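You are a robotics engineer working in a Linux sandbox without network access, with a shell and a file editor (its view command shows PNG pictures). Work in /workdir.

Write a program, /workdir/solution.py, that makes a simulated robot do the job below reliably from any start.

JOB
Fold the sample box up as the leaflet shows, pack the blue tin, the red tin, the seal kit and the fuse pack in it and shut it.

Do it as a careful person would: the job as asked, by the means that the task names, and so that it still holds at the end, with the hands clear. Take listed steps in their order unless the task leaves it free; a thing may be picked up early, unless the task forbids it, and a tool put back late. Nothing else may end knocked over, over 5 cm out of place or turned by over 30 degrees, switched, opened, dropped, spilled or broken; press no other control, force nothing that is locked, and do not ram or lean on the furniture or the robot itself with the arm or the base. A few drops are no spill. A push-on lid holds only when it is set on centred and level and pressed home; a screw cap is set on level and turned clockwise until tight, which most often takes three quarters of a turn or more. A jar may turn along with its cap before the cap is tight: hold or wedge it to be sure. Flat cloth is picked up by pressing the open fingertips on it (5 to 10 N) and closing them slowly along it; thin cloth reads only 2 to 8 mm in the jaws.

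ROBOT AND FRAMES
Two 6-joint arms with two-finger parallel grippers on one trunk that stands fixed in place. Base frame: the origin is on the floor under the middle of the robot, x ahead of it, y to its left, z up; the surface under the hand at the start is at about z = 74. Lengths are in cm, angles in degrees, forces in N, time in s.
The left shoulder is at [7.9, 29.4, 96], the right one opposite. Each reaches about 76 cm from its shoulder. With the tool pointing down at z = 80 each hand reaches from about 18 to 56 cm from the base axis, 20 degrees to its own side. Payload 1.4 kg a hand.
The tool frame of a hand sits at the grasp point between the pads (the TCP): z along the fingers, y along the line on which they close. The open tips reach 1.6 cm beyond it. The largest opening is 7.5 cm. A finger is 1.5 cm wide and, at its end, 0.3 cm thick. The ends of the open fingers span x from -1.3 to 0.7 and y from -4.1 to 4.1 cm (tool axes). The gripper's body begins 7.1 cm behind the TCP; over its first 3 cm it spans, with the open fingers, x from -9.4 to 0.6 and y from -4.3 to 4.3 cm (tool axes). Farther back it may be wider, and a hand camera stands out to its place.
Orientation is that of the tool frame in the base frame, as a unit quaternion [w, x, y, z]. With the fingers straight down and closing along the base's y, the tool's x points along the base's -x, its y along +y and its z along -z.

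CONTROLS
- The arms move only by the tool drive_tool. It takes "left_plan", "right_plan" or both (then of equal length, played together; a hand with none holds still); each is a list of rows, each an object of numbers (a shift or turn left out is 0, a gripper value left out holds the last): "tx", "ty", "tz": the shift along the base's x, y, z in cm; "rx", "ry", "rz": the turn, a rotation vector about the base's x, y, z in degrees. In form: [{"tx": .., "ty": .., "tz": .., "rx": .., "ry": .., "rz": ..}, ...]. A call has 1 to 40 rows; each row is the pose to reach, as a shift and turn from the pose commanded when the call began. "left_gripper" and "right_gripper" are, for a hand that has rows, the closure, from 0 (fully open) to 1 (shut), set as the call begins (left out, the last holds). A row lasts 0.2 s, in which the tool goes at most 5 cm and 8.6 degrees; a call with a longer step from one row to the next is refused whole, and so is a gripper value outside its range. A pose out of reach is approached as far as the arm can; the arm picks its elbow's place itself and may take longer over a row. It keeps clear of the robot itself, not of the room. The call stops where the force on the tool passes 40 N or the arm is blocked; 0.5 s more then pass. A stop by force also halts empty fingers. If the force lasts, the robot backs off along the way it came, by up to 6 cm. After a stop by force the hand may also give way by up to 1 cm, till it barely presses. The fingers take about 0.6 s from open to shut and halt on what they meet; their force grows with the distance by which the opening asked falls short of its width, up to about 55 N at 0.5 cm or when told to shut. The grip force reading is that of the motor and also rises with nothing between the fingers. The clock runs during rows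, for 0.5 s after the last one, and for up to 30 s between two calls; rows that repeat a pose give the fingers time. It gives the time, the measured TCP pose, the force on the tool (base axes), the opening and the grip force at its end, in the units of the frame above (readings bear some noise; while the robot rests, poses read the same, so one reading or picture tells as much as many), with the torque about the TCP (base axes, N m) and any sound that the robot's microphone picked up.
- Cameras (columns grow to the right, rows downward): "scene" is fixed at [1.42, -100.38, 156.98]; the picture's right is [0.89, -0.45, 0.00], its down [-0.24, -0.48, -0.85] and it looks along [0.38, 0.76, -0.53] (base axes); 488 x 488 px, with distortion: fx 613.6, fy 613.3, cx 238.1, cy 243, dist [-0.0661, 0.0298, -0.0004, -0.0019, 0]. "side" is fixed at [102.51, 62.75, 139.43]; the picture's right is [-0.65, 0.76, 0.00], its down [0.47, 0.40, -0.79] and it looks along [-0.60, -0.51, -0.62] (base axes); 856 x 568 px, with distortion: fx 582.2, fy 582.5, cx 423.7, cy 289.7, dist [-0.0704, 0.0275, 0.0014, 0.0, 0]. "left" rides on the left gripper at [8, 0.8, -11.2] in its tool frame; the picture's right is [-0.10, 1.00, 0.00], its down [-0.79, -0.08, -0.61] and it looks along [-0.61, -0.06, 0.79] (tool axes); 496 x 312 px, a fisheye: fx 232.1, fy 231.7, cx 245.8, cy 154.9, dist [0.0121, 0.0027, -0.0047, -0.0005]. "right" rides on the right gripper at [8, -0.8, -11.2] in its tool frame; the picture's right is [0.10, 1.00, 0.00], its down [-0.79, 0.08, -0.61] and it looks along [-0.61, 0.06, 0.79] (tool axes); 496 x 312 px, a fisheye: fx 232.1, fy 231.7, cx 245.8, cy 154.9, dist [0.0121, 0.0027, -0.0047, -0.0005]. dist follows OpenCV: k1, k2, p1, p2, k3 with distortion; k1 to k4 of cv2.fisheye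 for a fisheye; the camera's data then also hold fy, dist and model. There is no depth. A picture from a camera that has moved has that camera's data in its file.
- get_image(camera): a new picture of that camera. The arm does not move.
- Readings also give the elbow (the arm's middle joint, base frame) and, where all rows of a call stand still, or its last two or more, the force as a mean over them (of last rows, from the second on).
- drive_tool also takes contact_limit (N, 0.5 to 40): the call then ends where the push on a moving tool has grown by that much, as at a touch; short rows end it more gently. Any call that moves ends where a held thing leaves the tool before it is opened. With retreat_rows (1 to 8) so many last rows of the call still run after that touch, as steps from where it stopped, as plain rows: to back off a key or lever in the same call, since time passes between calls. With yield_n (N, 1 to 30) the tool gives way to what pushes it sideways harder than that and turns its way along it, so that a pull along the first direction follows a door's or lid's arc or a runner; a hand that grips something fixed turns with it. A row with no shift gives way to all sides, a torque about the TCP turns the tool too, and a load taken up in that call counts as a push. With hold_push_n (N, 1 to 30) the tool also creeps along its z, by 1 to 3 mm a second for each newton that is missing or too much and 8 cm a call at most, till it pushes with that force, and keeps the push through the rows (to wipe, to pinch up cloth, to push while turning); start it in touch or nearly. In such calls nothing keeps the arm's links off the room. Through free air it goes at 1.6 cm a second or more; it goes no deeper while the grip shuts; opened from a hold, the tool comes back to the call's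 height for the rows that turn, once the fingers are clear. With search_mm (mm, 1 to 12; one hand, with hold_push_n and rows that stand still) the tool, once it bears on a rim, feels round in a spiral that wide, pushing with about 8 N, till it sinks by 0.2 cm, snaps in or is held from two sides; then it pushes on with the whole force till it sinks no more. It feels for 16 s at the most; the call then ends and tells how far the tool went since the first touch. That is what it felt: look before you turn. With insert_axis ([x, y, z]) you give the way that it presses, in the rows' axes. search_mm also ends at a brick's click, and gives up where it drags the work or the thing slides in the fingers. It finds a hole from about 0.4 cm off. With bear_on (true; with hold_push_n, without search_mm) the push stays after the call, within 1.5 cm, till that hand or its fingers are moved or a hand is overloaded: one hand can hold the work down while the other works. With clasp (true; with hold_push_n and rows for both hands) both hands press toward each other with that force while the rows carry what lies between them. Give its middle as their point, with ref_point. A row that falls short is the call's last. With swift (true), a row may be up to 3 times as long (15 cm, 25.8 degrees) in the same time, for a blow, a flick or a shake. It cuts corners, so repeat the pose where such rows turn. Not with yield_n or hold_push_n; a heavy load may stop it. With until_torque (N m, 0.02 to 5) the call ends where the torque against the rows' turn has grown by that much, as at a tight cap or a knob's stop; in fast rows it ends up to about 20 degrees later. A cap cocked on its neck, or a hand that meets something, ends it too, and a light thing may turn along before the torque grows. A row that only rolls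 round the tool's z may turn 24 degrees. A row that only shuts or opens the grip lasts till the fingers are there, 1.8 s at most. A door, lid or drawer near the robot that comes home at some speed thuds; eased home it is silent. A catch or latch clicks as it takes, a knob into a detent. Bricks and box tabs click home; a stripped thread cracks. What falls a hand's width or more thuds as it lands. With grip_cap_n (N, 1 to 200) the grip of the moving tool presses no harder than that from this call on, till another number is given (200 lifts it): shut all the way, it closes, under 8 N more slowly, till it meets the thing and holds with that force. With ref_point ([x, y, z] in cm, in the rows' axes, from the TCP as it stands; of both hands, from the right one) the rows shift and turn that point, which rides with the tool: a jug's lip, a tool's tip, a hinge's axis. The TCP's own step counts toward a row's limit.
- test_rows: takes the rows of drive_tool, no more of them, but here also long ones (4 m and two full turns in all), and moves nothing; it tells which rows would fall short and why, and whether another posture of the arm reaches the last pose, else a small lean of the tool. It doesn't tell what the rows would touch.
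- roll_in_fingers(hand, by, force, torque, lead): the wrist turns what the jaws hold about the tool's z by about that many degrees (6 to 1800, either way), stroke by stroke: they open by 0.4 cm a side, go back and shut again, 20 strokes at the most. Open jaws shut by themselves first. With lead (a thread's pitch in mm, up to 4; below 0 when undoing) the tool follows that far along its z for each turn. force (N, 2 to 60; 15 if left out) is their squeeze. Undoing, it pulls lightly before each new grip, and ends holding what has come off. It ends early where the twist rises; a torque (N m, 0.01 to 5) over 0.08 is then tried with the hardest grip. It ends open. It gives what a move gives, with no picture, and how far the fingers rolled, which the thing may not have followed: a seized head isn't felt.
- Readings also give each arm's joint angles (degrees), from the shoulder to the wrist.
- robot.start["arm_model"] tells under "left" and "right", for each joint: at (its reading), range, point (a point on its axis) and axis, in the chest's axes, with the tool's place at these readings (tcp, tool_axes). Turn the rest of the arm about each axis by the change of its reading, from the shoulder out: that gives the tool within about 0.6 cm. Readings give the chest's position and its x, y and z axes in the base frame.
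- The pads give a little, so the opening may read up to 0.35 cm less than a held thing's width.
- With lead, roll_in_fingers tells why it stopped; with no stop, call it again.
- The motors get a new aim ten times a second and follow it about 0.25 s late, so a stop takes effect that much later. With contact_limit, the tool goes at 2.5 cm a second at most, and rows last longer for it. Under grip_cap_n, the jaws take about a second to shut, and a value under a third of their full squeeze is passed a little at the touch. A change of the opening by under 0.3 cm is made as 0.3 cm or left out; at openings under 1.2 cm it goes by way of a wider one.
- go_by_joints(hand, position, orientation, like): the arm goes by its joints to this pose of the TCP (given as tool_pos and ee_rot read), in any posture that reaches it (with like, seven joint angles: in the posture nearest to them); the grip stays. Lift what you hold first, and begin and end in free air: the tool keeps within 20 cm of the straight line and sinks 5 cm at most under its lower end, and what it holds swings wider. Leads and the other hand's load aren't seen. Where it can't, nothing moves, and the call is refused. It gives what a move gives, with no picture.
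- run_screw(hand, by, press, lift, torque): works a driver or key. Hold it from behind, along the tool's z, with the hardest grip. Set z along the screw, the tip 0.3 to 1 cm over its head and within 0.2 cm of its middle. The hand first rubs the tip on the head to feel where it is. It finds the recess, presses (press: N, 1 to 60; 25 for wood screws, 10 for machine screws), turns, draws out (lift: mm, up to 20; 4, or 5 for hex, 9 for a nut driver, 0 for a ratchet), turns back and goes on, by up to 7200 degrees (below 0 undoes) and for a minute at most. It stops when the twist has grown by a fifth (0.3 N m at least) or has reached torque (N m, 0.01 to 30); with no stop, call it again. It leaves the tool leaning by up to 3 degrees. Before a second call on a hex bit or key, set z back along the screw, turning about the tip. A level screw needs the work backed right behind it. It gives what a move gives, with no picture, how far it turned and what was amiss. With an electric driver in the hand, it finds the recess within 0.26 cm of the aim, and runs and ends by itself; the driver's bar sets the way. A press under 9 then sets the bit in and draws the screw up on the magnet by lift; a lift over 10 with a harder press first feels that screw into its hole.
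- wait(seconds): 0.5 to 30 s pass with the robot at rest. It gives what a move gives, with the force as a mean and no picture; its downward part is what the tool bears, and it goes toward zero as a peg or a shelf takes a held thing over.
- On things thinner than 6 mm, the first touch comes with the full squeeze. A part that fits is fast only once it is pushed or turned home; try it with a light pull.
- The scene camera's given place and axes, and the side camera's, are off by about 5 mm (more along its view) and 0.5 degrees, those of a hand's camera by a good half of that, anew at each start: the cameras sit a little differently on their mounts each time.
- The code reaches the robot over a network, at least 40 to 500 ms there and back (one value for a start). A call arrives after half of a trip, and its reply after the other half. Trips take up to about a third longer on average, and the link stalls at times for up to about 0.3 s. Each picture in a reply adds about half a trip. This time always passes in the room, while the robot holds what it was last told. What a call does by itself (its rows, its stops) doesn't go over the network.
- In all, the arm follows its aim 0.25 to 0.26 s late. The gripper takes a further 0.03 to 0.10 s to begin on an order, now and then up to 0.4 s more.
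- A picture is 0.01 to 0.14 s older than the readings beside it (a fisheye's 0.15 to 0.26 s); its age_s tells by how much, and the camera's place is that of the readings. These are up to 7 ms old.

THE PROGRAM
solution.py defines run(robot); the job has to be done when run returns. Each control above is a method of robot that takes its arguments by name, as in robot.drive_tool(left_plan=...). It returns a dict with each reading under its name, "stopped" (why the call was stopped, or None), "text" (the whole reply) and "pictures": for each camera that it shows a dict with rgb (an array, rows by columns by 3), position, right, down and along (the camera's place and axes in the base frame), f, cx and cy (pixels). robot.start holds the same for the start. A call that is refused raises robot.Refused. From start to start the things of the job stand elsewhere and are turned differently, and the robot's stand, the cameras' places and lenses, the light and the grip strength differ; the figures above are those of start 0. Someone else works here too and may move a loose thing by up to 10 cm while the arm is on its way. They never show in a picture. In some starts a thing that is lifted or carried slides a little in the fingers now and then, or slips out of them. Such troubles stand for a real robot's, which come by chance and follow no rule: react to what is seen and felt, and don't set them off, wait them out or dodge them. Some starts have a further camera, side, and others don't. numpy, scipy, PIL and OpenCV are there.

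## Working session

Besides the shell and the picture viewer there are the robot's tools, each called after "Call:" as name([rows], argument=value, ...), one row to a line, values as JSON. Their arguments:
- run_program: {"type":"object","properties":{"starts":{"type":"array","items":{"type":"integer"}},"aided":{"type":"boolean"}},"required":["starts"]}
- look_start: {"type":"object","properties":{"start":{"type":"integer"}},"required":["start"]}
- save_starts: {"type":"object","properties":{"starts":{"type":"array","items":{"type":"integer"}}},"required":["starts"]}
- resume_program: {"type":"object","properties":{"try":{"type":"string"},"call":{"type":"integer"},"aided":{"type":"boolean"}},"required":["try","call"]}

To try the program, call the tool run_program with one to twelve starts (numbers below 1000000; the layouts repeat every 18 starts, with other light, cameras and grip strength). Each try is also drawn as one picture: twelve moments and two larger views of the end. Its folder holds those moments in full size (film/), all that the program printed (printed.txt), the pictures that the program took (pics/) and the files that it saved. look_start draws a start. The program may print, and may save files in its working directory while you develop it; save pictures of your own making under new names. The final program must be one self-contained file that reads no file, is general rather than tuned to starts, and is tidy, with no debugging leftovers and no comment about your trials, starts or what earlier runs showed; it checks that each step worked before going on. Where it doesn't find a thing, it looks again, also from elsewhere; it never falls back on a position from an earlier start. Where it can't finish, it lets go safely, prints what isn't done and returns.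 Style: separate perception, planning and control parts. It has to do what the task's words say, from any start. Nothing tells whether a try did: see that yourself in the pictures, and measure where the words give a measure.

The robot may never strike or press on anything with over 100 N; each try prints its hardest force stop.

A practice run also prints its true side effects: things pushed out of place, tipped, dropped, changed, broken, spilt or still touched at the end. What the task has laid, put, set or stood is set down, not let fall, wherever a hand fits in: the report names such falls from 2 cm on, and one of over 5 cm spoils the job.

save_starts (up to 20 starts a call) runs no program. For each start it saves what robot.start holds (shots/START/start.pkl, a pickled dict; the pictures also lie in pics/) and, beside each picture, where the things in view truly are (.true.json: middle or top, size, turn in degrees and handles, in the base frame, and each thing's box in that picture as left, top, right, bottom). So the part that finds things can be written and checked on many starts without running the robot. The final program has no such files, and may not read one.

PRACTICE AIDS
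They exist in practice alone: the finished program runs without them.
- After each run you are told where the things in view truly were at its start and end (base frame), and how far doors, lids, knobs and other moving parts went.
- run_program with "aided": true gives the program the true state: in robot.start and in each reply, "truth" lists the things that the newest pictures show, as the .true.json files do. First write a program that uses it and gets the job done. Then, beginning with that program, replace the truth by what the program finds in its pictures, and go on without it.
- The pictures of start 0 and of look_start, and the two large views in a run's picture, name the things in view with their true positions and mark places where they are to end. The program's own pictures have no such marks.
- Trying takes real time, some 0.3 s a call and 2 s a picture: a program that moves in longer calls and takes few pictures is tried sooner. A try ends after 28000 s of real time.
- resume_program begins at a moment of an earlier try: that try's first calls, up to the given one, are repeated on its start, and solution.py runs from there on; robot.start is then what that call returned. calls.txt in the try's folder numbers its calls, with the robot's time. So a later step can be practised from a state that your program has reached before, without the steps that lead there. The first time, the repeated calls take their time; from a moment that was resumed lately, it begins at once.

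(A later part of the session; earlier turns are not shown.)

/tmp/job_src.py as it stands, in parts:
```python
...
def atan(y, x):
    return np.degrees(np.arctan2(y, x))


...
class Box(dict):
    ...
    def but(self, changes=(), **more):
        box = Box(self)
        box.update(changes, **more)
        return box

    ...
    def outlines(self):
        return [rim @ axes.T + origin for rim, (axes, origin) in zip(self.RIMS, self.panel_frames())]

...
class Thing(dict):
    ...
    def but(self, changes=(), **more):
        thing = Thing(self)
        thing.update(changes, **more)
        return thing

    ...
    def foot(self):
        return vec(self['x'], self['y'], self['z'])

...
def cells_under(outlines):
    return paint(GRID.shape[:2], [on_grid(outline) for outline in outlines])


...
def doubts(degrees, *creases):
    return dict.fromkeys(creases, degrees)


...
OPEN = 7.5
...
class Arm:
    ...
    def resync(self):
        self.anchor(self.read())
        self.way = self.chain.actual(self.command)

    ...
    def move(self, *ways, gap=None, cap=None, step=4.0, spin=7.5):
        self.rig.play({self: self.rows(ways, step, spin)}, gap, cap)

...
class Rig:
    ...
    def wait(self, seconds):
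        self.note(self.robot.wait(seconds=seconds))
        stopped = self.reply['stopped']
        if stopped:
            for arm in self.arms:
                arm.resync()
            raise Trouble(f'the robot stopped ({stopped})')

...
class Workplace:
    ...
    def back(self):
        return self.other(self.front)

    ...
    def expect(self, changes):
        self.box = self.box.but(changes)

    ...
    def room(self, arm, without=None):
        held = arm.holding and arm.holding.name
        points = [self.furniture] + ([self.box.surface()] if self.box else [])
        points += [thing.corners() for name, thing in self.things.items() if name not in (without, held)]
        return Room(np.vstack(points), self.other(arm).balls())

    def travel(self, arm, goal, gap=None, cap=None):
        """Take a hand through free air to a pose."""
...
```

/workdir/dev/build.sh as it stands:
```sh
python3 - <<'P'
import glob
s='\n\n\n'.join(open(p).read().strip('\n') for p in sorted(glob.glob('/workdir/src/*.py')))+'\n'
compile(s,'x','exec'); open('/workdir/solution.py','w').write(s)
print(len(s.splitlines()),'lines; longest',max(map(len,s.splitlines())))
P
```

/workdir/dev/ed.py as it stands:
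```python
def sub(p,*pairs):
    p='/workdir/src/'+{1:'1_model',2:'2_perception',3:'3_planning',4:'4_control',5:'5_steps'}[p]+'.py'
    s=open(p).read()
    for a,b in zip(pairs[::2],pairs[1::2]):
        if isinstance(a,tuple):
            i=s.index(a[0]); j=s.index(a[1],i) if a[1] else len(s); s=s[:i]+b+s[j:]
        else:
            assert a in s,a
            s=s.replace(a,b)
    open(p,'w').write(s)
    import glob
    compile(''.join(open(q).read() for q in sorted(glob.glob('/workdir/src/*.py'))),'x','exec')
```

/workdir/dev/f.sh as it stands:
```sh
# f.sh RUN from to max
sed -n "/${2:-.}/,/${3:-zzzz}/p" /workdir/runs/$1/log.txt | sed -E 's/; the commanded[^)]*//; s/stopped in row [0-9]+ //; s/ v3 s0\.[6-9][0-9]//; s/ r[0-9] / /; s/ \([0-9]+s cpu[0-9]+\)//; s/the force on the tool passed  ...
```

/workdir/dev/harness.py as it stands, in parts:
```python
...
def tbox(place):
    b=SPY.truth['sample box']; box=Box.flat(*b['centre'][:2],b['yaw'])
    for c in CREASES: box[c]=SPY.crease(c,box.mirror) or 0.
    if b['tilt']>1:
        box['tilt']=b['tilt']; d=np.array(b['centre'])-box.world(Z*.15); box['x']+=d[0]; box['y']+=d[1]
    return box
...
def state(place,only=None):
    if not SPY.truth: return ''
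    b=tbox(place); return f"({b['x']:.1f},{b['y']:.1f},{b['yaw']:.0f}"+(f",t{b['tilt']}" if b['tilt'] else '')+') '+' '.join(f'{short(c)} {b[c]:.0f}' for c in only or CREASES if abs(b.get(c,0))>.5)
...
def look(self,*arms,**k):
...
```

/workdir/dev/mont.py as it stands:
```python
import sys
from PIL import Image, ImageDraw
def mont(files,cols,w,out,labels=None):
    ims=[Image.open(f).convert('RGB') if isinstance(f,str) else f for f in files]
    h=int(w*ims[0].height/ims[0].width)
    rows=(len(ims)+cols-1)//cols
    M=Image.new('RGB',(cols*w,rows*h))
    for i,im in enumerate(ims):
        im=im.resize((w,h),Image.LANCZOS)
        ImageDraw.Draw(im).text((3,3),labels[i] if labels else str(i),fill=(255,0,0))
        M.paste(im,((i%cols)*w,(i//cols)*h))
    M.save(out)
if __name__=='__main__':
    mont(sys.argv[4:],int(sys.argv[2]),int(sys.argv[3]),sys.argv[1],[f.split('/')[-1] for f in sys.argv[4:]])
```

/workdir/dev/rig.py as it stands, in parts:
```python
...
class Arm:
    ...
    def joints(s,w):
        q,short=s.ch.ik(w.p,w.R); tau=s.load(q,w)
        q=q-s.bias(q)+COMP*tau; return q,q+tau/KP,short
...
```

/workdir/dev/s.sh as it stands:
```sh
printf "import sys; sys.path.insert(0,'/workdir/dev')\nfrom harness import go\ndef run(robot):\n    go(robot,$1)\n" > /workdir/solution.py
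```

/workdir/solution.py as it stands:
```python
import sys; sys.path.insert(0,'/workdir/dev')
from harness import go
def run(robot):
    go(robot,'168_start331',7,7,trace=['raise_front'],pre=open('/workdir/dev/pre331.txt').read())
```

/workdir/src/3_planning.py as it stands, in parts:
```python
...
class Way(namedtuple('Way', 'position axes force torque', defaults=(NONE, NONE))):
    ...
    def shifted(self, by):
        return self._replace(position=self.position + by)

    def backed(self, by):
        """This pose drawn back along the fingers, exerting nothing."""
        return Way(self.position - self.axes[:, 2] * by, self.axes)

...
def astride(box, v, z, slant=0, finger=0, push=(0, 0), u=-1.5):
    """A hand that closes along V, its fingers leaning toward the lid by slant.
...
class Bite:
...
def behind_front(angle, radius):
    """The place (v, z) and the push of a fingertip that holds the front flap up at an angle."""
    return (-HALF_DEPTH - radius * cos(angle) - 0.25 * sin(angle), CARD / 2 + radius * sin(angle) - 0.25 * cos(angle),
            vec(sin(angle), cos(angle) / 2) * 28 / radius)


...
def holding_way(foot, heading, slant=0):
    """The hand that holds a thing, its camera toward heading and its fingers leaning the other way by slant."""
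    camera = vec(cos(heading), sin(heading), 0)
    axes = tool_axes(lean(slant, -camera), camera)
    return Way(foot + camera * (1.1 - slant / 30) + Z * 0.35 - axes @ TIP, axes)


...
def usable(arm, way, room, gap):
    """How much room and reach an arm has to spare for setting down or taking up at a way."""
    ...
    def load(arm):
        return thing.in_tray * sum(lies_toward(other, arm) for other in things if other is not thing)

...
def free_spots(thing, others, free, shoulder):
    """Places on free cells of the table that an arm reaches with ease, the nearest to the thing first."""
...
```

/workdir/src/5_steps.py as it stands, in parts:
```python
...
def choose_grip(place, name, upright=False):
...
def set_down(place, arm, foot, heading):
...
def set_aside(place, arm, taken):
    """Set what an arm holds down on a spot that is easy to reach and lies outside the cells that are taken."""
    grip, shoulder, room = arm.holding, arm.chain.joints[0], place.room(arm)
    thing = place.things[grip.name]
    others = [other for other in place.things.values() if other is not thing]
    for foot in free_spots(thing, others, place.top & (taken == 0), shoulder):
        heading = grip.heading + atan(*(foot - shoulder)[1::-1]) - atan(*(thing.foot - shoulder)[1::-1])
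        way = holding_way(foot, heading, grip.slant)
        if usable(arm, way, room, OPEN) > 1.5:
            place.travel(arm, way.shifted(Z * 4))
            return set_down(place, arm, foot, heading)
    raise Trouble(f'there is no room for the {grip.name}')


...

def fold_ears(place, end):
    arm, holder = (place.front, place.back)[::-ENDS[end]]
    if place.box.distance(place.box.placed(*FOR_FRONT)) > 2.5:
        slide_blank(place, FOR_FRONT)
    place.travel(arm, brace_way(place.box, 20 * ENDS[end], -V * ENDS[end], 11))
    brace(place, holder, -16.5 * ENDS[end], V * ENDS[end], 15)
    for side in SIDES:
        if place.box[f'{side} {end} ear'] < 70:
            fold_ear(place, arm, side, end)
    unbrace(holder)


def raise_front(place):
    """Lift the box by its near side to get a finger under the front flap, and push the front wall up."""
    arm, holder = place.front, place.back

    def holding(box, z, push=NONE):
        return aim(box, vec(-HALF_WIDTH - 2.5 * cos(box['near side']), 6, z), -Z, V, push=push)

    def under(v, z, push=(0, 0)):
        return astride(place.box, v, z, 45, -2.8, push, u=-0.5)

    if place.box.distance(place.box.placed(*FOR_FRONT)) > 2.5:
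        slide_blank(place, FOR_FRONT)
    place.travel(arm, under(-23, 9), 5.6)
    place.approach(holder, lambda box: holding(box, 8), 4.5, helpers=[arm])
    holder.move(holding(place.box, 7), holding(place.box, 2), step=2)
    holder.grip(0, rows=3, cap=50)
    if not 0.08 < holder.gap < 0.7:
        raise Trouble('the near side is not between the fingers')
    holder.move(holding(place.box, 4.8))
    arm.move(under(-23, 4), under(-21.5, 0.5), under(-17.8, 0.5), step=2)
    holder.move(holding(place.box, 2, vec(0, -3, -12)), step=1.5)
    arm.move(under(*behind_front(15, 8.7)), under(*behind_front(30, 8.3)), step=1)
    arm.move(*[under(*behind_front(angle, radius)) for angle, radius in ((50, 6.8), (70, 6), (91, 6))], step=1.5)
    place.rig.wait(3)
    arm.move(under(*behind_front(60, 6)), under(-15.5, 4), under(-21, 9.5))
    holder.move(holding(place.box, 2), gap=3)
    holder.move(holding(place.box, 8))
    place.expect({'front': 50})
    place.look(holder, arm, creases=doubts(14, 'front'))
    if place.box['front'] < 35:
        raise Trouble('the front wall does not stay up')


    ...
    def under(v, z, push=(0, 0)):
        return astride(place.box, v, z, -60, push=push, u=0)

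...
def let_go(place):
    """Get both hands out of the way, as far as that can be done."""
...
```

Call:
resume_program(try="167_start331", call=476, aided=true)

```text
start 331: the program ran to its end; ended at 831 s after 29 calls; force stops 1, the hardest at 40 N; side effects: none; picture: runs/169_start331/film.png
truly, at the start (base frame, cm): sample box middle [45.2, 0.3, 74.1], turned 32.0 degrees; blue tin middle [62.4, -24.4, 74.9], turned 136.0 degrees; sample box inside top [45.1, 0.4, 74.3], turned 32.0 degrees; red tin middle [34.6, -23.5, 74.9], turned 161.0 degrees; seal kit middle [59.5, 39.2, 74.9], turned -148.0 degrees; fuse pack middle [45.8, 37.1, 74.9], turned 11.0 degrees; sample box lid middle [33.1, 19.5, 74.1], turned to -0.0 degrees (shut 90.0, open 0.0); sample box left lid wing middle [23.5, 13.9, 74.1], turned to 0.0 degrees (shut 90.0, open 0.0); sample box left side middle [34.9, -6.2, 74.1], turned to 0.0 degrees (shut 90.0, open 0.0); sample box left front ear middle [41.2, -16.1, 74.1], turned to -0.0 degrees (shut 90.0, open 0.0); sample box back wall middle [39.0, 10.1, 74.1], turned to -0.0 degrees (shut 90.0, open 0.0); sample box lid flap middle [27.4, 28.5, 74.1], turned to 0.0 degrees (shut 90.0, open 0.0); sample box left back ear middle [28.8, 3.6, 74.1], turned to 0.0 degrees (shut 90.0, open 0.0); sample box right lid wing middle [42.3, 25.7, 74.1], turned to 0.0 degrees (shut 90.0, open 0.0); sample box right back ear middle [49.3, 16.5, 74.1], turned to 0.0 degrees (shut 90.0, open 0.0); sample box front wall middle [51.4, -9.6, 74.1], turned to -0.0 degrees (shut 90.0, open 0.0)
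truly, at the end (base frame, cm): sample box middle [37.4, -3.2, 74.2], turned 0.0 degrees; blue tin middle [62.4, -24.4, 74.9], turned 136.0 degrees; sample box inside top [37.4, -3.1, 74.3], turned 0.0 degrees; red tin middle [35.4, -34.7, 74.9], turned 138.0 degrees; seal kit middle [59.5, 39.2, 74.9], turned -148.0 degrees; fuse pack middle [46.6, 40.4, 74.9], turned 15.0 degrees; sample box left back ear middle [30.5, 5.8, 76.6], turned to 84.1 degrees (shut 90.0, open 0.0); sample box left side middle [27.8, -3.3, 76.6], turned to 89.7 degrees (shut 90.0, open 0.0); sample box inner wall middle [37.5, -17.5, 80.3], turned to 1.4 degrees (shut 90.0, open 0.0); sample box wall top middle [37.5, -15.9, 78.1], turned to 2.9 degrees (shut 90.0, open 0.0); sample box front wall middle [37.5, -14.0, 76.0], turned to 48.6 degrees (shut 90.0, open 0.0); sample box back wall middle [37.4, 8.4, 74.2], turned to 0.0 degrees (shut 90.0, open 0.0); sample box left front ear middle [30.7, -12.2, 76.6], turned to 86.8 degrees (shut 90.0, open 0.0); sample box right front ear middle [44.5, -12.4, 76.9], turned to 82.8 degrees (shut 90.0, open 0.0); sample box right back ear middle [44.6, 6.0, 76.9], turned to 81.9 degrees (shut 90.0, open 0.0); sample box left lid wing middle [26.2, 19.8, 74.2], turned to 0.1 degrees (shut 90.0, open 0.0)
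truly, parts that move: sample box lid turns from 90 (shut) to 0 (open) degrees: -0 at the start, -0.2 to 1.4 on the way, 0 at the end; sample box left lid wing turns from 90 (shut) to 0 (open) degrees: 0 at the start, 0 to 0.1 on the way, 0.1 at the end; sample box left side turns from 90 (shut) to 0 (open) degrees: 0 at the start, 0 to 152.4 on the way, 89.7 at the end; sample box left front ear turns from 90 (shut) to 0 (open) degrees: -0 at the start, -50.6 to 160.7 on the way, 86.8 at the end; sample box back wall turns from 90 (shut) to 0 (open) degrees: -0 at the start, -1.8 to 0.5 on the way, 0 at the end; sample box lid flap turns from 90 (shut) to 0 (open) degrees: 0 at the start, -0.4 to 0.1 on the way, 0.1 at the end; sample box left back ear turns from 90 (shut) to 0 (open) degrees: 0 at the start, -50.6 to 161 on the way, 84.1 at the end; sample box right lid wing turns from 90 (shut) to 0 (open) degrees: 0 at the start, 0 to 1.3 on the way, 1.2 at the end
```

```bash
cd /workdir && sh dev/f.sh 169_start331 . zzzz 60 200; P=runs/167_start331/pics; python dev/mont.py /tmp/m.png 3 496 $P/517_left.png $P/518_right.png $P/530_left.png $P/531_right.png $P/532_scene.png $P/538_right.png $P/539_left.png $P/559_left.png $P/560_right.png
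```

```text
 anchor 440 right 1.0s [-0 -0 -0] 
 anchor 441 left 1.0s [0 -0 0] 
state (37.0,-3.7,-2) f-1 fs 89 ffe 82 fbe 82 ns 89 nfe 77 nbe 84
 455 l [-10.2 5.5 2.3] d[0.2 -0.2 0.3] F[0 0 -3] g4.52 f-1 ffe 82 nfe 77 fs 89 ns 89
 456 l [-10.4 5.5 2.1] d[0 -0.1 0.1] F[-1 1 0] g0.20 f-1 ffe 82 nfe 77 fs 89 ns 90
 457 l [-10.3 5.9 2.8] d[-0.1 0.1 -0.4] F[0 -1 2] g0.20 f-1 ffe 82 nfe 77 fs 89 ns 84
 458 r [-1.5 -17.3 2.9] d[-0.1 -0.6 -0.3] F[3 0 0] g5.64 f1 ffe 82 nfe 77 fs 89 ns 84
 459 l [-10.6 5.7 2.2] d[-0.5 -0 0.2] F[1 -4 -12] g0.20 f5 t2 i2 ffe 82 nfe 77 fs 89 ns 91
 460 r [-1.7 -15.3 5.7] d[0.2 -0.3 -0.4] F[-1 4 4] g5.68 f15 t15 i13 ffe 82 nfe 78 fs 89 ns 89
 461 r [-2 -7.6 8.5] d[0.2 0.5 0.3] F[-4 3 1] g5.66 f90 t6 i3 ffe 90 nfe 90 fs 83 ns 90
 462 r [-2 -7.6 8.5] d[0.2 0.5 0.3] F[-1 2 1] g5.66 f90 t6 i3 ffe 90 nfe 90 fs 83 ns 90
 463 r [-2.6 -19.7 11.3] d[-0.1 0.1 -0.2] F[-3 1 2] g5.64 f49 t3 i1 ffe 83 nfe 87 fs 83 ns 90
 464 l [-10.6 5.6 2 ] d[-0.1 0.1 0 ] F[0 -1 -1] g3.01 f49 t3 i1 ffe 83 nfe 87 fs 83 ns 90
 465 l [-10.5 5.7 7.7] d[0 0.2 -0.3] F[0 -1 2] g3.01 f49 t3 i1 ffe 83 nfe 87 fs 83 ns 90
 look 468 e(0.7,0.4,-0) at(37.4,-3.2,0) f51/49
== ck8 n468 t830 raise the front wall (37.4,-3.2,0) f49 t3 i1 fs 83 ffe 83 fbe 82 ns 90 nfe 87 nbe 84
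```

View /tmp/m.png

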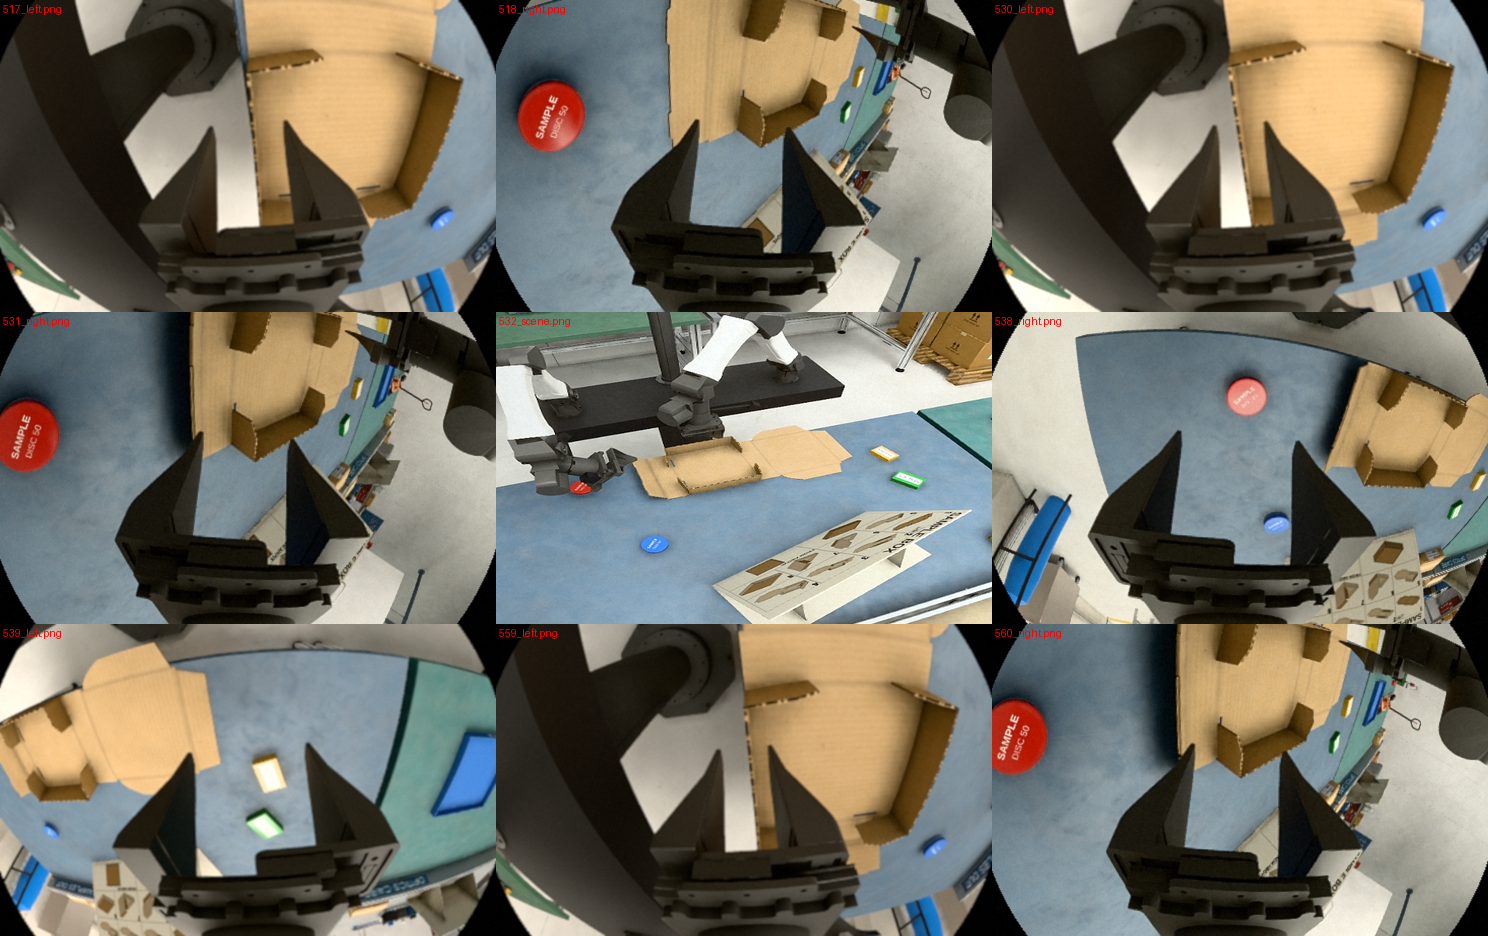

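```bash
cd /workdir && ls runs/139_start38/ck1[5-9].pkl; mkdir -p /tmp/w && cd /tmp/w && cat > t.py <<'E'
import sys; sys.path.insert(0,'/workdir/dev')
from harness import *
place,n,truth=pickle.load(open('/workdir/runs/139_start38/ck17.pkl','rb'))
print({k:(t.foot.round(1),round(t['yaw'])) for k,t in place.things.items()}, place.box['x'],place.box['y'])
arm=place.arms[1]; name='seal kit'
for xy in ((70,23),(68,23),(72,23),(66,15)):
  for yaw in (-30,-10,10,30,60):
    thing=place.things[name]=place.things[name].but(x=xy[0],y=xy[1],yaw=yaw)
    grip=choose_grip(place,name)
    if grip is None: print(xy,yaw,'no grip'); continue
    arm.holding=grip; room=place.room(arm); shoulder=arm.chain.joints[0]
    others=[o for o in place.things.values() if o is not thing]
    spots=free_spots(thing,others,place.top&(cells_under(place.box.outlines())==0),shoulder)
    res=[]
    for sw in (0,-20,20):
        us=[usable(arm,holding_way(f,grip.heading+sw+atan(*(f-shoulder)[1::-1])-atan(*(thing.foot-shoulder)[1::-1]),grip.slant),room,OPEN) for f in spots]
        res.append((sw,int(np.sum(np.array(us)>1.5)),round(max(us),1)))
    print(xy,yaw,round(grip.heading),grip.slant,len(spots),res); arm.holding=None
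E
python t.py
```

```text
runs/139_start38/ck15.pkl
runs/139_start38/ck16.pkl
runs/139_start38/ck17.pkl
runs/139_start38/ck18.pkl
runs/139_start38/ck19.pkl
{'blue tin': (array([42.7, -8.4, 74.3]), -180), 'red tin': (array([34.2, -8.8, 74.3]), -180), 'seal kit': (array([42.7, -0.6, 74.3]), -87), 'fuse pack': (array([46., 44., 74.]), 55)} 38.26850112572262 -5.140512076980086
(70, 23) -30 150 46 37 [(0, 9, np.float64(4.2)), (-20, 18, np.float64(4.7)), (20, 9, np.float64(3.6))]
(70, 23) -10 170 40 37 [(0, 10, np.float64(3.7)), (-20, 13, np.float64(4.2)), (20, 4, np.float64(2.2))]
(70, 23) 10 190 46 37 [(0, 0, np.float64(1.2)), (-20, 9, np.float64(3.6)), (20, 3, np.float64(2.3))]
(70, 23) 30 210 51 37 [(0, 1, np.float64(1.5)), (-20, 0, np.float64(1.0)), (20, 5, np.float64(5.0))]
(70, 23) 60 215 51 37 [(0, 5, np.float64(2.2)), (-20, 0, np.float64(0.8)), (20, 4, np.float64(5.6))]
(68, 23) -30 150 40 37 [(0, 13, np.float64(4.2)), (-20, 18, np.float64(5.1)), (20, 10, np.float64(3.7))]
(68, 23) -10 170 40 37 [(0, 10, np.float64(3.7)), (-20, 13, np.float64(4.2)), (20, 4, np.float64(2.2))]
(68, 23) 10 190 40 37 [(0, 4, np.float64(2.2)), (-20, 10, np.float64(3.7)), (20, 15, np.float64(2.8))]
(68, 23) 30 210 46 37 [(0, 3, np.float64(2.3)), (-20, 0, np.float64(1.2)), (20, 9, np.float64(5.4))]
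(68, 23) 60 215 46 37 [(0, 10, np.float64(3.0)), (-20, 0, np.float64(1.3)), (20, 6, np.float64(5.5))]
(72, 23) -30 150 51 37 [(0, 5, np.float64(4.3)), (-20, 15, np.float64(4.6)), (20, 4, np.float64(3.5))]
(72, 23) -10 170 46 37 [(0, 9, np.float64(3.6)), (-20, 9, np.float64(4.2)), (20, 0, np.float64(1.3))]
(72, 23) 10 190 51 37 [(0, 0, np.float64(1.0)), (-20, 4, np.float64(3.5)), (20, 0, np.float64(1.5))]
(72, 23) 30 197 51 37 [(0, 0, np.float64(0.6)), (-20, 1, np.float64(2.9)), (20, 5, np.float64(2.5))]
(72, 23) 60 no grip
(66, 15) -30 150 40 37 [(0, 12, np.float64(4.2)), (-20, 16, np.float64(4.5)), (20, 7, np.float64(3.0))]
(66, 15) -10 170 40 37 [(0, 7, np.float64(3.0)), (-20, 12, np.float64(4.2)), (20, 7, np.float64(2.4))]
(66, 15) 10 190 40 37 [(0, 7, np.float64(2.4)), (-20, 7, np.float64(3.0)), (20, 14, np.float64(4.0))]
(66, 15) 30 185 40 37 [(0, 3, np.float64(2.5)), (-20, 10, np.float64(3.4)), (20, 15, np.float64(3.0))]
(66, 15) 60 no grip
```

```bash
cd /workdir && head -30 src/1_model.py && cat > /tmp/e.py <<'E'
import sys; sys.path.insert(0,'/workdir/dev')
from ed import sub
sub(5,'''    """Set what an arm holds down on a spot that is easy to reach and lies outside the cells that are taken."""
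''','''    """Set what an arm holds down on a spot that is easy to reach and outside the cells that are taken, or else put it back."""
''')
sub(5,'''    for foot in free_spots(thing, others, place.top & (taken == 0), shoulder):
        heading = grip.heading + atan(*(foot - shoulder)[1::-1]) - atan(*(thing.foot - shoulder)[1::-1])
        way = holding_way(foot, heading, grip.slant)
        if usable(arm, way, room, OPEN) > 1.5:
            place.travel(arm, way.shifted(Z * 4))
            return set_down(place, arm, foot, heading)
''','''    spots = free_spots(thing, others, place.top & (taken == 0), shoulder)
    for swing in (0, -20, 20, -40, 40):
        for foot in spots:
            heading = grip.heading + swing + atan(*(foot - shoulder)[1::-1]) - atan(*(thing.foot - shoulder)[1::-1])
            way = holding_way(foot, heading, grip.slant)
            if usable(arm, way, room, OPEN) > 1.5:
                place.travel(arm, way.shifted(Z * 4))
                return set_down(place, arm, foot, heading)
    place.travel(arm, holding_way(thing.foot, grip.heading, grip.slant).backed(4).shifted(Z * 2))
    set_down(place, arm, thing.foot, grip.heading)
''')
sub(5,'''def fold_ears(place, end):
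''','''def fold_ears(place, end, enough=70):
''')
sub(5,'''        if place.box[f'{side} {end} ear'] < 70:
''','''        if place.box[f'{side} {end} ear'] < enough:
''')
sub(5,'''    """Lift the box by its near side to get a finger under the front flap, and push the front wall up."""
    arm, holder = place.front, place.back
''','''    """Lift the box by its near side to get a finger under the front flap, and push the front wall up.

    If the flap has given at its outer creases, the ears are folded in anew and the shut fingers go on under the wall itself.
    """
    arm, holder = place.front, place.back
    buckled = place.box['top'] + place.box['inner'] > 20
    if buckled:
        gap, finger, entry, arc = 0, 0.3, ((-21.5, 0.9), (-13.5, 0.9)), ((30, 4), (40, 4), (55, 4), (70, 4), (91, 4))
        fold_ears(place, 'front', 90)
    else:
        gap, finger, entry, arc = 5.6, -2.8, ((-21.5, 0.5), (-17.8, 0.5)), ((15, 8.7), (30, 8.3), (50, 6.8), (70, 6), (91, 6))
''')
sub(5,'''        return astride(place.box, v, z, 45, -2.8, push, u=-0.5)
''','''        return astride(place.box, v, z, 45, finger, push, u=-0.5)
''')
sub(5,'''    place.travel(arm, under(-23, 9), 5.6)
''','''    place.travel(arm, under(-23, 9), gap)
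''')
sub(5,'''    arm.move(under(-23, 4), under(-21.5, 0.5), under(-17.8, 0.5), step=2)
''','''    arm.move(under(-23, 4), *[under(*point) for point in entry], step=2)
''')
sub(5,'''    arm.move(under(*behind_front(15, 8.7)), under(*behind_front(30, 8.3)), step=1)
    arm.move(*[under(*behind_front(angle, radius)) for angle, radius in ((50, 6.8), (70, 6), (91, 6))], step=1.5)
    place.rig.wait(3)
    arm.move(under(*behind_front(60, 6)), under(-15.5, 4), under(-21, 9.5))
''','''    arm.move(*[under(*behind_front(*point)) for point in arc[:2]], step=1)
    arm.move(*[under(*behind_front(*point)) for point in arc[2:]], step=1.5)
    place.rig.wait(3)
    arm.move(under(*behind_front(60, arc[-1][1])), under(-15.5, 4), under(-21, 9.5))
''')
sub(5,'''    place.look(holder, arm, creases=doubts(14, 'front'))
''','''    place.look(holder, arm, creases=doubts(14, 'front'))
''')
E
python /tmp/e.py; cat > dev/pre331.txt <<'E'
place.rig.reply=SPY.start
for a in place.arms: a.resync(); a.bracing=False
for c in ('left','right','scene','side'): SPY.get_image(camera=c)
log('state',state(place))
fix(place,.6,.5)
place.expect({'front':15})
job.let_go(place)
place.look(*place.arms,creases=doubts(30,*job.FRONT))
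E
sh dev/s.sh "'168_start331',7,10,retry=4,trace=['raise_front'],pre=open('/workdir/dev/pre331.txt').read()"
```

```text
"""Fold the sample box as its leaflet shows, pack the four things in it and shut it.

Parts: geometry and models, perception, planning, control, and the steps of the job.
Lengths are in cm, angles in degrees, forces in N and torques in N m.
"""
import copy
import re
from collections import namedtuple

import cv2
import numpy as np
from scipy.optimize import least_squares
from scipy.sparse.csgraph import dijkstra
from scipy.spatial import cKDTree
from scipy.spatial.transform import Rotation


class Trouble(Exception):
    """A step cannot be finished."""


# =============================================================================
# Geometry
# =============================================================================

TABLE = 74.0
X, Y, Z = np.eye(3)
NONE = np.zeros(3)
```

Call:
resume_program(try="167_start331", call=497, aided=true)

```text
start 331: the program ran to its end; ended at 1027 s after 117 calls; force stops 0; side effects: none; picture: runs/170_start331/film.png
truly, at the start (base frame, cm): sample box middle [45.2, 0.3, 74.1], turned 32.0 degrees; blue tin middle [62.4, -24.4, 74.9], turned 136.0 degrees; sample box inside top [45.1, 0.4, 74.3], turned 32.0 degrees; red tin middle [34.6, -23.5, 74.9], turned 161.0 degrees; seal kit middle [59.5, 39.2, 74.9], turned -148.0 degrees; fuse pack middle [45.8, 37.1, 74.9], turned 11.0 degrees; sample box lid middle [33.1, 19.5, 74.1], turned to -0.0 degrees (shut 90.0, open 0.0); sample box left lid wing middle [23.5, 13.9, 74.1], turned to 0.0 degrees (shut 90.0, open 0.0); sample box left side middle [34.9, -6.2, 74.1], turned to 0.0 degrees (shut 90.0, open 0.0); sample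 box left front ear middle [41.2, -16.1, 74.1], turned to -0.0 degrees (shut 90.0, open 0.0); sample box back wall middle [39.0, 10.1, 74.1], turned to -0.0 degrees (shut 90.0, open 0.0); sample box lid flap middle [27.4, 28.5, 74.1], turned to 0.0 degrees (shut 90.0, open 0.0); sample box left back ear middle [28.8, 3.6, 74.1], turned to 0.0 degrees (shut 90.0, open 0.0); sample box right lid wing middle [42.3, 25.7, 74.1], turned to 0.0 degrees (shut 90.0, open 0.0); sample box right back ear middle [49.3, 16.5, 74.1], turned to 0.0 degrees (shut 90.0, open 0.0); sample box front wall middle [51.4, -9.6, 74.1], turned to -0.0 degrees (shut 90.0, open 0.0)
truly, at the end (base frame, cm): sample box middle [36.8, -3.0, 74.2], turned 3.0 degrees; blue tin middle [62.4, -24.4, 74.9], turned 136.0 degrees; sample box inside top [36.8, -2.8, 74.3], turned 3.0 degrees; red tin middle [35.4, -34.7, 74.9], turned 138.0 degrees; seal kit middle [59.5, 39.2, 74.9], turned -148.0 degrees; fuse pack middle [46.6, 40.4, 74.9], turned 15.0 degrees; sample box wall top middle [37.2, -11.8, 79.1], turned to 85.1 degrees (shut 90.0, open 0.0); sample box inner wall middle [37.2, -11.5, 76.7], turned to 94.0 degrees (shut 90.0, open 0.0); sample box front wall middle [37.2, -12.2, 76.6], turned to 89.4 degrees (shut 90.0, open 0.0); sample box right front ear middle [44.0, -11.5, 76.7], turned to 89.6 degrees (shut 90.0, open 0.0); sample box left front ear middle [30.5, -12.2, 76.6], turned to 89.6 degrees (shut 90.0, open 0.0); sample box left back ear middle [29.5, 5.8, 76.6], turned to 84.1 degrees (shut 90.0, open 0.0); sample box right back ear middle [43.3, 6.5, 76.6], turned to 81.8 degrees (shut 90.0, open 0.0); sample box back wall middle [36.2, 8.6, 74.2], turned to -0.0 degrees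 (shut 90.0, open 0.0); sample box left side middle [27.2, -3.5, 76.6], turned to 90.9 degrees (shut 90.0, open 0.0); sample box right side middle [46.5, -2.5, 76.6], turned to 88.9 degrees (shut 90.0, open 0.0)
truly, parts that move: sample box lid turns from 90 (shut) to 0 (open) degrees: -0 at the start, -0 to 5.9 on the way, 0 at the end; sample box left lid wing turns from 90 (shut) to 0 (open) degrees: 0 at the start, 0 to 0.1 on the way, 0.1 at the end; sample box left side turns from 90 (shut) to 0 (open) degrees: 0 at the start, 0 to 92 on the way, 90.9 at the end; sample box left front ear turns from 90 (shut) to 0 (open) degrees: -0 at the start, -0 to 160.9 on the way, 89.6 at the end; sample box back wall turns from 90 (shut) to 0 (open) degrees: -0 at the start, -7.5 to 0.2 on the way, -0 at the end; sample box lid flap turns from 90 (shut) to 0 (open) degrees: 0 at the start, 0 to 0.1 on the way, 0.1 at the end; sample box left back ear turns from 90 (shut) to 0 (open) degrees: 0 at the start, 0 to 84.1 on the way, 84.1 at the end; sample box right lid wing turns from 90 (shut) to 0 (open) degrees: 0 at the start, 0 to 1.2 on the way, 1.2 at the end
```

```bash
cd /workdir && sh dev/f.sh 170_start331 . zzzz 80 200
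```

```text
 anchor 440 right 1.3s [-0 0 -0] 
 anchor 441 left 1.0s [0 0 -0] 
state (36.8,-3.1,0) f2 t46 i-1 fs 89 ffe 82 fbe 82 ns 91 nfe 78 nbe 84
 look 453 e(1.1,1.1,1) at(36.8,-3.1,0) f0/2 t20/46 i32/-1
 look 460 v2 s0.66 e(0.6,0.4,0) at(36.8,-3.1,0)
 look 466 e(1.0,0.9,0) at(36.8,-3.1,0) ffe 80/82
 look 477 e(0.7,0.7,-0) at(36.6,-3.3,-1) ffe 86/87
 look 482 v3 s0.57 e(1.0,0.4,0) at(36.6,-3.3,-1) nfe 81/78
 look 493 e(1.0,0.4,0) at(36.6,-3.4,-1) nfe 82/89
 502 l [-10.4 5.3 2.3] d[0 -0.2 0.3] F[2 -2 -1] g4.49 f2 t46 i-1 ffe 87 nfe 89 fs 86 ns 90
 503 l [-10.5 5.5 2.1] d[0 -0.1 0.1] F[-1 1 -1] g0.20 f2 t46 i-1 ffe 87 nfe 89 fs 86 ns 90
 504 l [-10.4 5.8 2.8] d[-0.1 0.2 -0.4] F[2 -3 3] g0.20 f2 t46 i-1 ffe 87 nfe 89 fs 86 ns 84
 505 r [-1 -15.1 1.2] d[0.2 -0.4 -0.1] F[-2 3 1] g0.00 f4 t55 i2 ffe 87 nfe 89 fs 86 ns 85
 506 l [-10.7 5.6 2.2] d[-0.5 -0.1 0.2] F[-1 -2 -14] g0.20 f7 t53 i2 ffe 87 nfe 89 fs 86 ns 92
 507 r [-1.8 -14 2.4] d[0.4 -0.6 -0.1] F[-2 7 3] g0.00 f27 t49 i1 ffe 87 nfe 89 fs 86 ns 92
 508 r [-1.5 -9.7 4.7] d[0.5 0.8 0.8] F[-1 5 1] g0.00 f90 t46 i1 ffe 92 nfe 90 fs 86 ns 90
 509 r [-1.6 -9.7 4.7] d[0.5 0.8 0.8] F[-3 4 -1] g0.00 f90 t46 i1 ffe 92 nfe 90 fs 86 ns 90
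 510 r [-2.9 -21.8 9 ] d[-0.3 0.2 -0.3] F[-1 0 4] g0.00 f50 t46 i1 ffe 87 nfe 89 fs 86 ns 91
 511 l [-10.4 5.8 1.9] d[-0.2 0.2 -0.1] F[0 2 1] g3.01 f50 t46 i1 ffe 87 nfe 89 fs 86 ns 91
 512 l [-10.4 5.8 7.7] d[-0.2 0.2 -0.3] F[-1 2 2] g3.01 f50 t46 i1 ffe 87 nfe 89 fs 86 ns 91
 look 515 e(0.7,0.4,1) at(36.7,-2.9,3) f50/50
== ck8 n515 t950 raise the front wall (36.7,-2.9,3) f50 t46 i1 fs 86 ffe 87 fbe 82 fw 1 ns 91 nfe 89 nbe 84
 TEXT 533 983.0 ['(right hand): LEFT
 anchor 534 right 1.1s [0.1 -0.2 0 ] 
 anchor 535 left 1.0s [0 -0 0] 
== ck9 n540 t992 roll the front wall over (36.8,-2.9,3) f90 t72 i108 fs 88 ffe 90 fbe 82 fw 1 ns 91 nfe 90 nbe 84
 TEXT 546 1007.5 ['heard: click, click']
== ck10 n550 t1013 lock the tabs (36.8,-3.0,3) f90 t80 i99 fs 89 ffe 90 fbe 82 fw 1 ns 91 nfe 90 nbe 84
 look 552 v1 s0.74 e(0.6,0.6,0) at(36.8,-3.0,3)
== ck11 n556 t1027 press the inner wall home (36.8,-3.0,3) f89 t85 i94 fs 89 ffe 90 fbe 82 fw 1 ns 91 nfe 90 nbe 84
```

```bash
cd /workdir && cat > dev/pre331.txt <<'E'
place.rig.reply=SPY.start
for a in place.arms: a.resync(); a.bracing=False
for c in ('left','right','scene','side'): SPY.get_image(camera=c)
log('state',state(place),'edge',place.edge)
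t=tbox(place); place.expect({'far back ear':82,'yaw':t['yaw']})
fix(place,.6,.5)
place.look(*place.arms)
ONLY['slide_blank']=['far front ear','near front ear','far side','near side']
E
sh dev/s.sh "'168_start331',6,6,retry=4,trace=['slide_blank'],pre=open('/workdir/dev/pre331.txt').read()"
```

```text
(no output)
```

Call:
resume_program(try="167_start331", call=425, aided=true)

```text
start 331: the program ran to its end; ended at 797 s after 59 calls; force stops 1, the hardest at 40 N; side effects: none; picture: runs/171_start331/film.png
truly, at the start (base frame, cm): sample box middle [45.2, 0.3, 74.1], turned 32.0 degrees; blue tin middle [62.4, -24.4, 74.9], turned 136.0 degrees; sample box inside top [45.1, 0.4, 74.3], turned 32.0 degrees; red tin middle [34.6, -23.5, 74.9], turned 161.0 degrees; seal kit middle [59.5, 39.2, 74.9], turned -148.0 degrees; fuse pack middle [45.8, 37.1, 74.9], turned 11.0 degrees; sample box lid middle [33.1, 19.5, 74.1], turned to -0.0 degrees (shut 90.0, open 0.0); sample box left lid wing middle [23.5, 13.9, 74.1], turned to 0.0 degrees (shut 90.0, open 0.0); sample box left side middle [34.9, -6.2, 74.1], turned to 0.0 degrees (shut 90.0, open 0.0); sample box left front ear middle [41.2, -16.1, 74.1], turned to -0.0 degrees (shut 90.0, open 0.0); sample box back wall middle [39.0, 10.1, 74.1], turned to -0.0 degrees (shut 90.0, open 0.0); sample box lid flap middle [27.4, 28.5, 74.1], turned to 0.0 degrees (shut 90.0, open 0.0); sample box left back ear middle [28.8, 3.6, 74.1], turned to 0.0 degrees (shut 90.0, open 0.0); sample box right lid wing middle [42.3, 25.7, 74.1], turned to 0.0 degrees (shut 90.0, open 0.0); sample box right back ear middle [49.3, 16.5, 74.1], turned to 0.0 degrees (shut 90.0, open 0.0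); sample box front wall middle [51.4, -9.6, 74.1], turned to -0.0 degrees (shut 90.0, open 0.0)
truly, at the end (base frame, cm): sample box middle [37.1, -3.7, 74.2], turned -2.0 degrees; blue tin middle [62.4, -24.4, 74.9], turned 136.0 degrees; sample box inside top [37.1, -3.5, 74.3], turned -2.0 degrees; red tin middle [35.4, -34.7, 74.9], turned 138.0 degrees; seal kit middle [59.5, 39.2, 74.9], turned -148.0 degrees; fuse pack middle [46.6, 40.4, 74.9], turned 15.0 degrees; sample box left back ear middle [30.6, 5.7, 76.6], turned to 83.6 degrees (shut 90.0, open 0.0); sample box inner wall middle [36.4, -20.8, 74.2], turned to 0.2 degrees (shut 90.0, open 0.0); sample box wall top middle [36.5, -18.1, 74.2], turned to -0.2 degrees (shut 90.0, open 0.0); sample box back wall middle [37.6, 7.9, 74.2], turned to -0.0 degrees (shut 90.0, open 0.0); sample box front wall middle [36.7, -15.3, 74.2], turned to 0.0 degrees (shut 90.0, open 0.0); sample box left front ear middle [29.9, -13.0, 76.6], turned to 74.9 degrees (shut 90.0, open 0.0); sample box left side middle [27.5, -3.3, 76.6], turned to 90.6 degrees (shut 90.0, open 0.0); sample box right front ear middle [43.8, -13.2, 76.9], turned to 81.6 degrees (shut 90.0, open 0.0); sample box right back ear middle [44.7, 5.2, 76.9], turned to 81.9 degrees (shut 90.0, open 0.0); sample box lid middle [38.0, 19.0, 74.1], turned to 0.0 degrees (shut 90.0, open 0.0)
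truly, parts that move: sample box lid turns from 90 (shut) to 0 (open) degrees: -0 at the start, -0.2 to 1.4 on the way, 0 at the end; sample box left lid wing turns from 90 (shut) to 0 (open) degrees: 0 at the start, 0 to 0.1 on the way, 0.1 at the end; sample box left side turns from 90 (shut) to 0 (open) degrees: 0 at the start, 0 to 152.4 on the way, 90.6 at the end; sample box left front ear turns from 90 (shut) to 0 (open) degrees: -0 at the start, -50.6 to 160.7 on the way, 74.9 at the end; sample box back wall turns from 90 (shut) to 0 (open) degrees: -0 at the start, -1.8 to 0.2 on the way, -0 at the end; sample box lid flap turns from 90 (shut) to 0 (open) degrees: 0 at the start, -0.4 to 0.2 on the way, 0.2 at the end; sample box left back ear turns from 90 (shut) to 0 (open) degrees: 0 at the start, -50.6 to 159.4 on the way, 83.6 at the end; sample box right lid wing turns from 90 (shut) to 0 (open) degrees: 0 at the start, 0 to 1.3 on the way, 1.2 at the end
```

```bash
cd /workdir && sh dev/f.sh 171_start331 . zzzz 80 200
```

```text
 anchor 398 right 1.3s [0 0 -0] 
 anchor 399 left 1.0s [0 -0 -0] 
state (29.8,0.3,11) fs 89 ffe 83 fbe 82 fw 1 ns 89 nfe 84 nbe -17 edge 25.5
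 look 404 v1 s0.70 e(1.1,1.1,2) at(29.8,0.3,11)
 look 410 v1 s0.71 e(0.9,-0.0,1) at(29.8,0.3,11)
 TEXT 411 712.7 ["left SHORT: row 4 (row 4: the arm would meet the robot's body; short by 0.7 cm and 1.0 degrees)"]
 anchor 412 left 1.0s [-0 -0 0] 
 412 r [-2.7 -6.4 0.7] d[-0.2 -0.5 0.4] F[0 1 -2] g0.09 ffe 82 nfe 84 fs 84 ns 90
 414 r [-2.5 -7.7 0.6] d[3.3 -1.6 0.3] F[4 0 -3] g0.10 ffe 82 nfe 84 fs 84 ns 90
 415 r [-2.8 -7.4 0.7] d[4.6 -1.8 0.4] r10 F[-4 0 0] g0.09 ffe 82 nfe 84 fs 84 ns 90
 416 r [-4.1 -6.9 0.7] d[4.5 -1.6 0.4] r10 F[-8 1 1] g0.09 ffe 82 nfe 82 fs 84 ns 90
 417 r [-5.6 -6.6 0.7] d[4.4 -1.6 0.4] r10 F[-6 1 1] g0.09 ffe 82 nfe 75 fs 84 ns 90
 418 r [-4.8 -4.2 9.1] d[0.8 1.8 2.1] F[1 1 3] g0.10 ffe 82 nfe 75 fs 84 ns 90
 anchor 422 right 1.0s [-0 0.3 0.3] 
 424 r [-2.9 -6.9 0.3] d[-0.3 -0.6 -0 ] F[-2 0 -11] g0.07 ffe 82 nfe 75 fs 84 ns 90
 425 r [-3.6 -6.9 0.3] d[0.1 -0.6 -0 ] F[-7 2 -13] g0.07 ffe 82 nfe 75 fs 84 ns 90
 426 r [-3.8 -7 0.2] d[0.1 -0.8 -0.1] F[-6 2 -14] g0.07 ffe 82 nfe 75 fs 84 ns 90
 427 r [-3.7 -7 0.3] d[-0.1 -0.9 -0 ] F[-6 3 -12] g0.07 ffe 82 nfe 75 fs 84 ns 90
 428 r [-3.6 -6.9 0.3] d[-0.1 -1 0 ] F[-5 2 -15] g0.09 ffe 82 nfe 75 fs 84 ns 90
 429 r [-3.5 -6.6 6.5] d[-0.2 -0.3 -0.5] F[0 1 1] g0.10 ffe 82 nfe 75 fs 84 ns 90
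 look 436 v2 s0.62 e(0.6,0.6,1) at(37.1,-3.7,-2)
 look 443 v3 s0.55 e(0.2,0.7,0) at(37.1,-3.7,-2) nbe -0/3
 look 455 e(0.4,0.6,0) at(37.1,-3.7,-2) nbe 82/84
== ck7 n456 t796 fold the back ears in (37.1,-3.7,-2) fs 84 ffe 82 fbe 82 fw 1 ns 91 nfe 75 nbe 84
```

```bash
cd /workdir && cat > /tmp/e.py <<'E'
import sys; sys.path.insert(0,'/workdir/dev')
from ed import sub
sub(5,'''    buckled = place.box['top'] + place.box['inner'] > 20
    if buckled:
        gap, finger, entry, arc = 0, 0.3, ((-21.5, 0.9), (-13.5, 0.9)), ((30, 4), (40, 4), (55, 4), (70, 4), (91, 4))
        fold_ears(place, 'front', 90)
    else:
        gap, finger, entry, arc = 5.6, -2.8, ((-21.5, 0.5), (-17.8, 0.5)), ((15, 8.7), (30, 8.3), (50, 6.8), (70, 6), (91, 6))
''','''    gap, finger, depth, height = 5.6, -2.8, -17.8, 0.5
    arc = (15, 8.7), (30, 8.3), (50, 6.8), (70, 6), (91, 6)
    if place.box['top'] + place.box['inner'] > 20:
        gap, finger, depth, height = 0, 0.3, -13.5, 0.9
        arc = (30, 4), (40, 4), (55, 4), (70, 4), (91, 4)
        fold_ears(place, 'front', enough=90)
''')
sub(5,'''    arm.move(under(-23, 4), *[under(*point) for point in entry], step=2)
''','''    arm.move(under(-23, 4), under(-21.5, height), under(depth, height), step=2)
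''')
E
python /tmp/e.py; sh dev/build.sh; diff dev/final_167.py solution.py; cp solution.py dev/final_172.py
```

```text
2234 lines; longest 141
1493c1493
<     """Set what an arm holds down on a spot that is easy to reach and lies outside the cells that are taken."""
---
>     """Set what an arm holds down on a spot that is easy to reach and outside the cells that are taken, or else put it back."""
1497,1502c1497,1506
<     for foot in free_spots(thing, others, place.top & (taken == 0), shoulder):
<         heading = grip.heading + atan(*(foot - shoulder)[1::-1]) - atan(*(thing.foot - shoulder)[1::-1])
<         way = holding_way(foot, heading, grip.slant)
<         if usable(arm, way, room, OPEN) > 1.5:
<             place.travel(arm, way.shifted(Z * 4))
<             return set_down(place, arm, foot, heading)
---
>     spots = free_spots(thing, others, place.top & (taken == 0), shoulder)
>     for swing in (0, -20, 20, -40, 40):
>         for foot in spots:
>             heading = grip.heading + swing + atan(*(foot - shoulder)[1::-1]) - atan(*(thing.foot - shoulder)[1::-1])
>             way = holding_way(foot, heading, grip.slant)
>             if usable(arm, way, room, OPEN) > 1.5:
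>                 place.travel(arm, way.shifted(Z * 4))
>                 return set_down(place, arm, foot, heading)
>     place.travel(arm, holding_way(thing.foot, grip.heading, grip.slant).backed(4).shifted(Z * 2))
>     set_down(place, arm, thing.foot, grip.heading)
1686c1690
< def fold_ears(place, end):
---
> def fold_ears(place, end, enough=70):
1693c1697
<         if place.box[f'{side} {end} ear'] < 70:
---
>         if place.box[f'{side} {end} ear'] < enough:
1699c1703,1706
<     """Lift the box by its near side to get a finger under the front flap, and push the front wall up."""
---
>     """Lift the box by its near side to get a finger under the front flap, and push the front wall up.
> 
>     If the flap has given at its outer creases, the ears are folded in anew and the shut fingers go on under the wall itself.
>     """
1700a1708,1713
>     gap, finger, depth, height = 5.6, -2.8, -17.8, 0.5
>     arc = (15, 8.7), (30, 8.3), (50, 6.8), (70, 6), (91, 6)
>     if place.box['top'] + place.box['inner'] > 20:
>         gap, finger, depth, height = 0, 0.3, -13.5, 0.9
>         arc = (30, 4), (40, 4), (55, 4), (70, 4), (91, 4)
>         fold_ears(place, 'front', enough=90)
1706c1719
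<         return astride(place.box, v, z, 45, -2.8, push, u=-0.5)
---
>         return astride(place.box, v, z, 45, finger, push, u=-0.5)
1710c1723
<     place.travel(arm, under(-23, 9), 5.6)
---
>     place.travel(arm, under(-23, 9), gap)
1717c1730
<     arm.move(under(-23, 4), under(-21.5, 0.5), under(-17.8, 0.5), step=2)
---
>     arm.move(under(-23, 4), under(-21.5, height), under(depth, height), step=2)
1719,1720c1732,1733
<     arm.move(under(*behind_front(15, 8.7)), under(*behind_front(30, 8.3)), step=1)
<     arm.move(*[under(*behind_front(angle, radius)) for angle, radius in ((50, 6.8), (70, 6), (91, 6))], step=1.5)
---
>     arm.move(*[under(*behind_front(*point)) for point in arc[:2]], step=1)
>     arm.move(*[under(*behind_front(*point)) for point in arc[2:]], step=1.5)
1722c1735
<     arm.move(under(*behind_front(60, 6)), under(-15.5, 4), under(-21, 9.5))
---
>     arm.move(under(*behind_front(60, arc[-1][1])), under(-15.5, 4), under(-21, 9.5))
```

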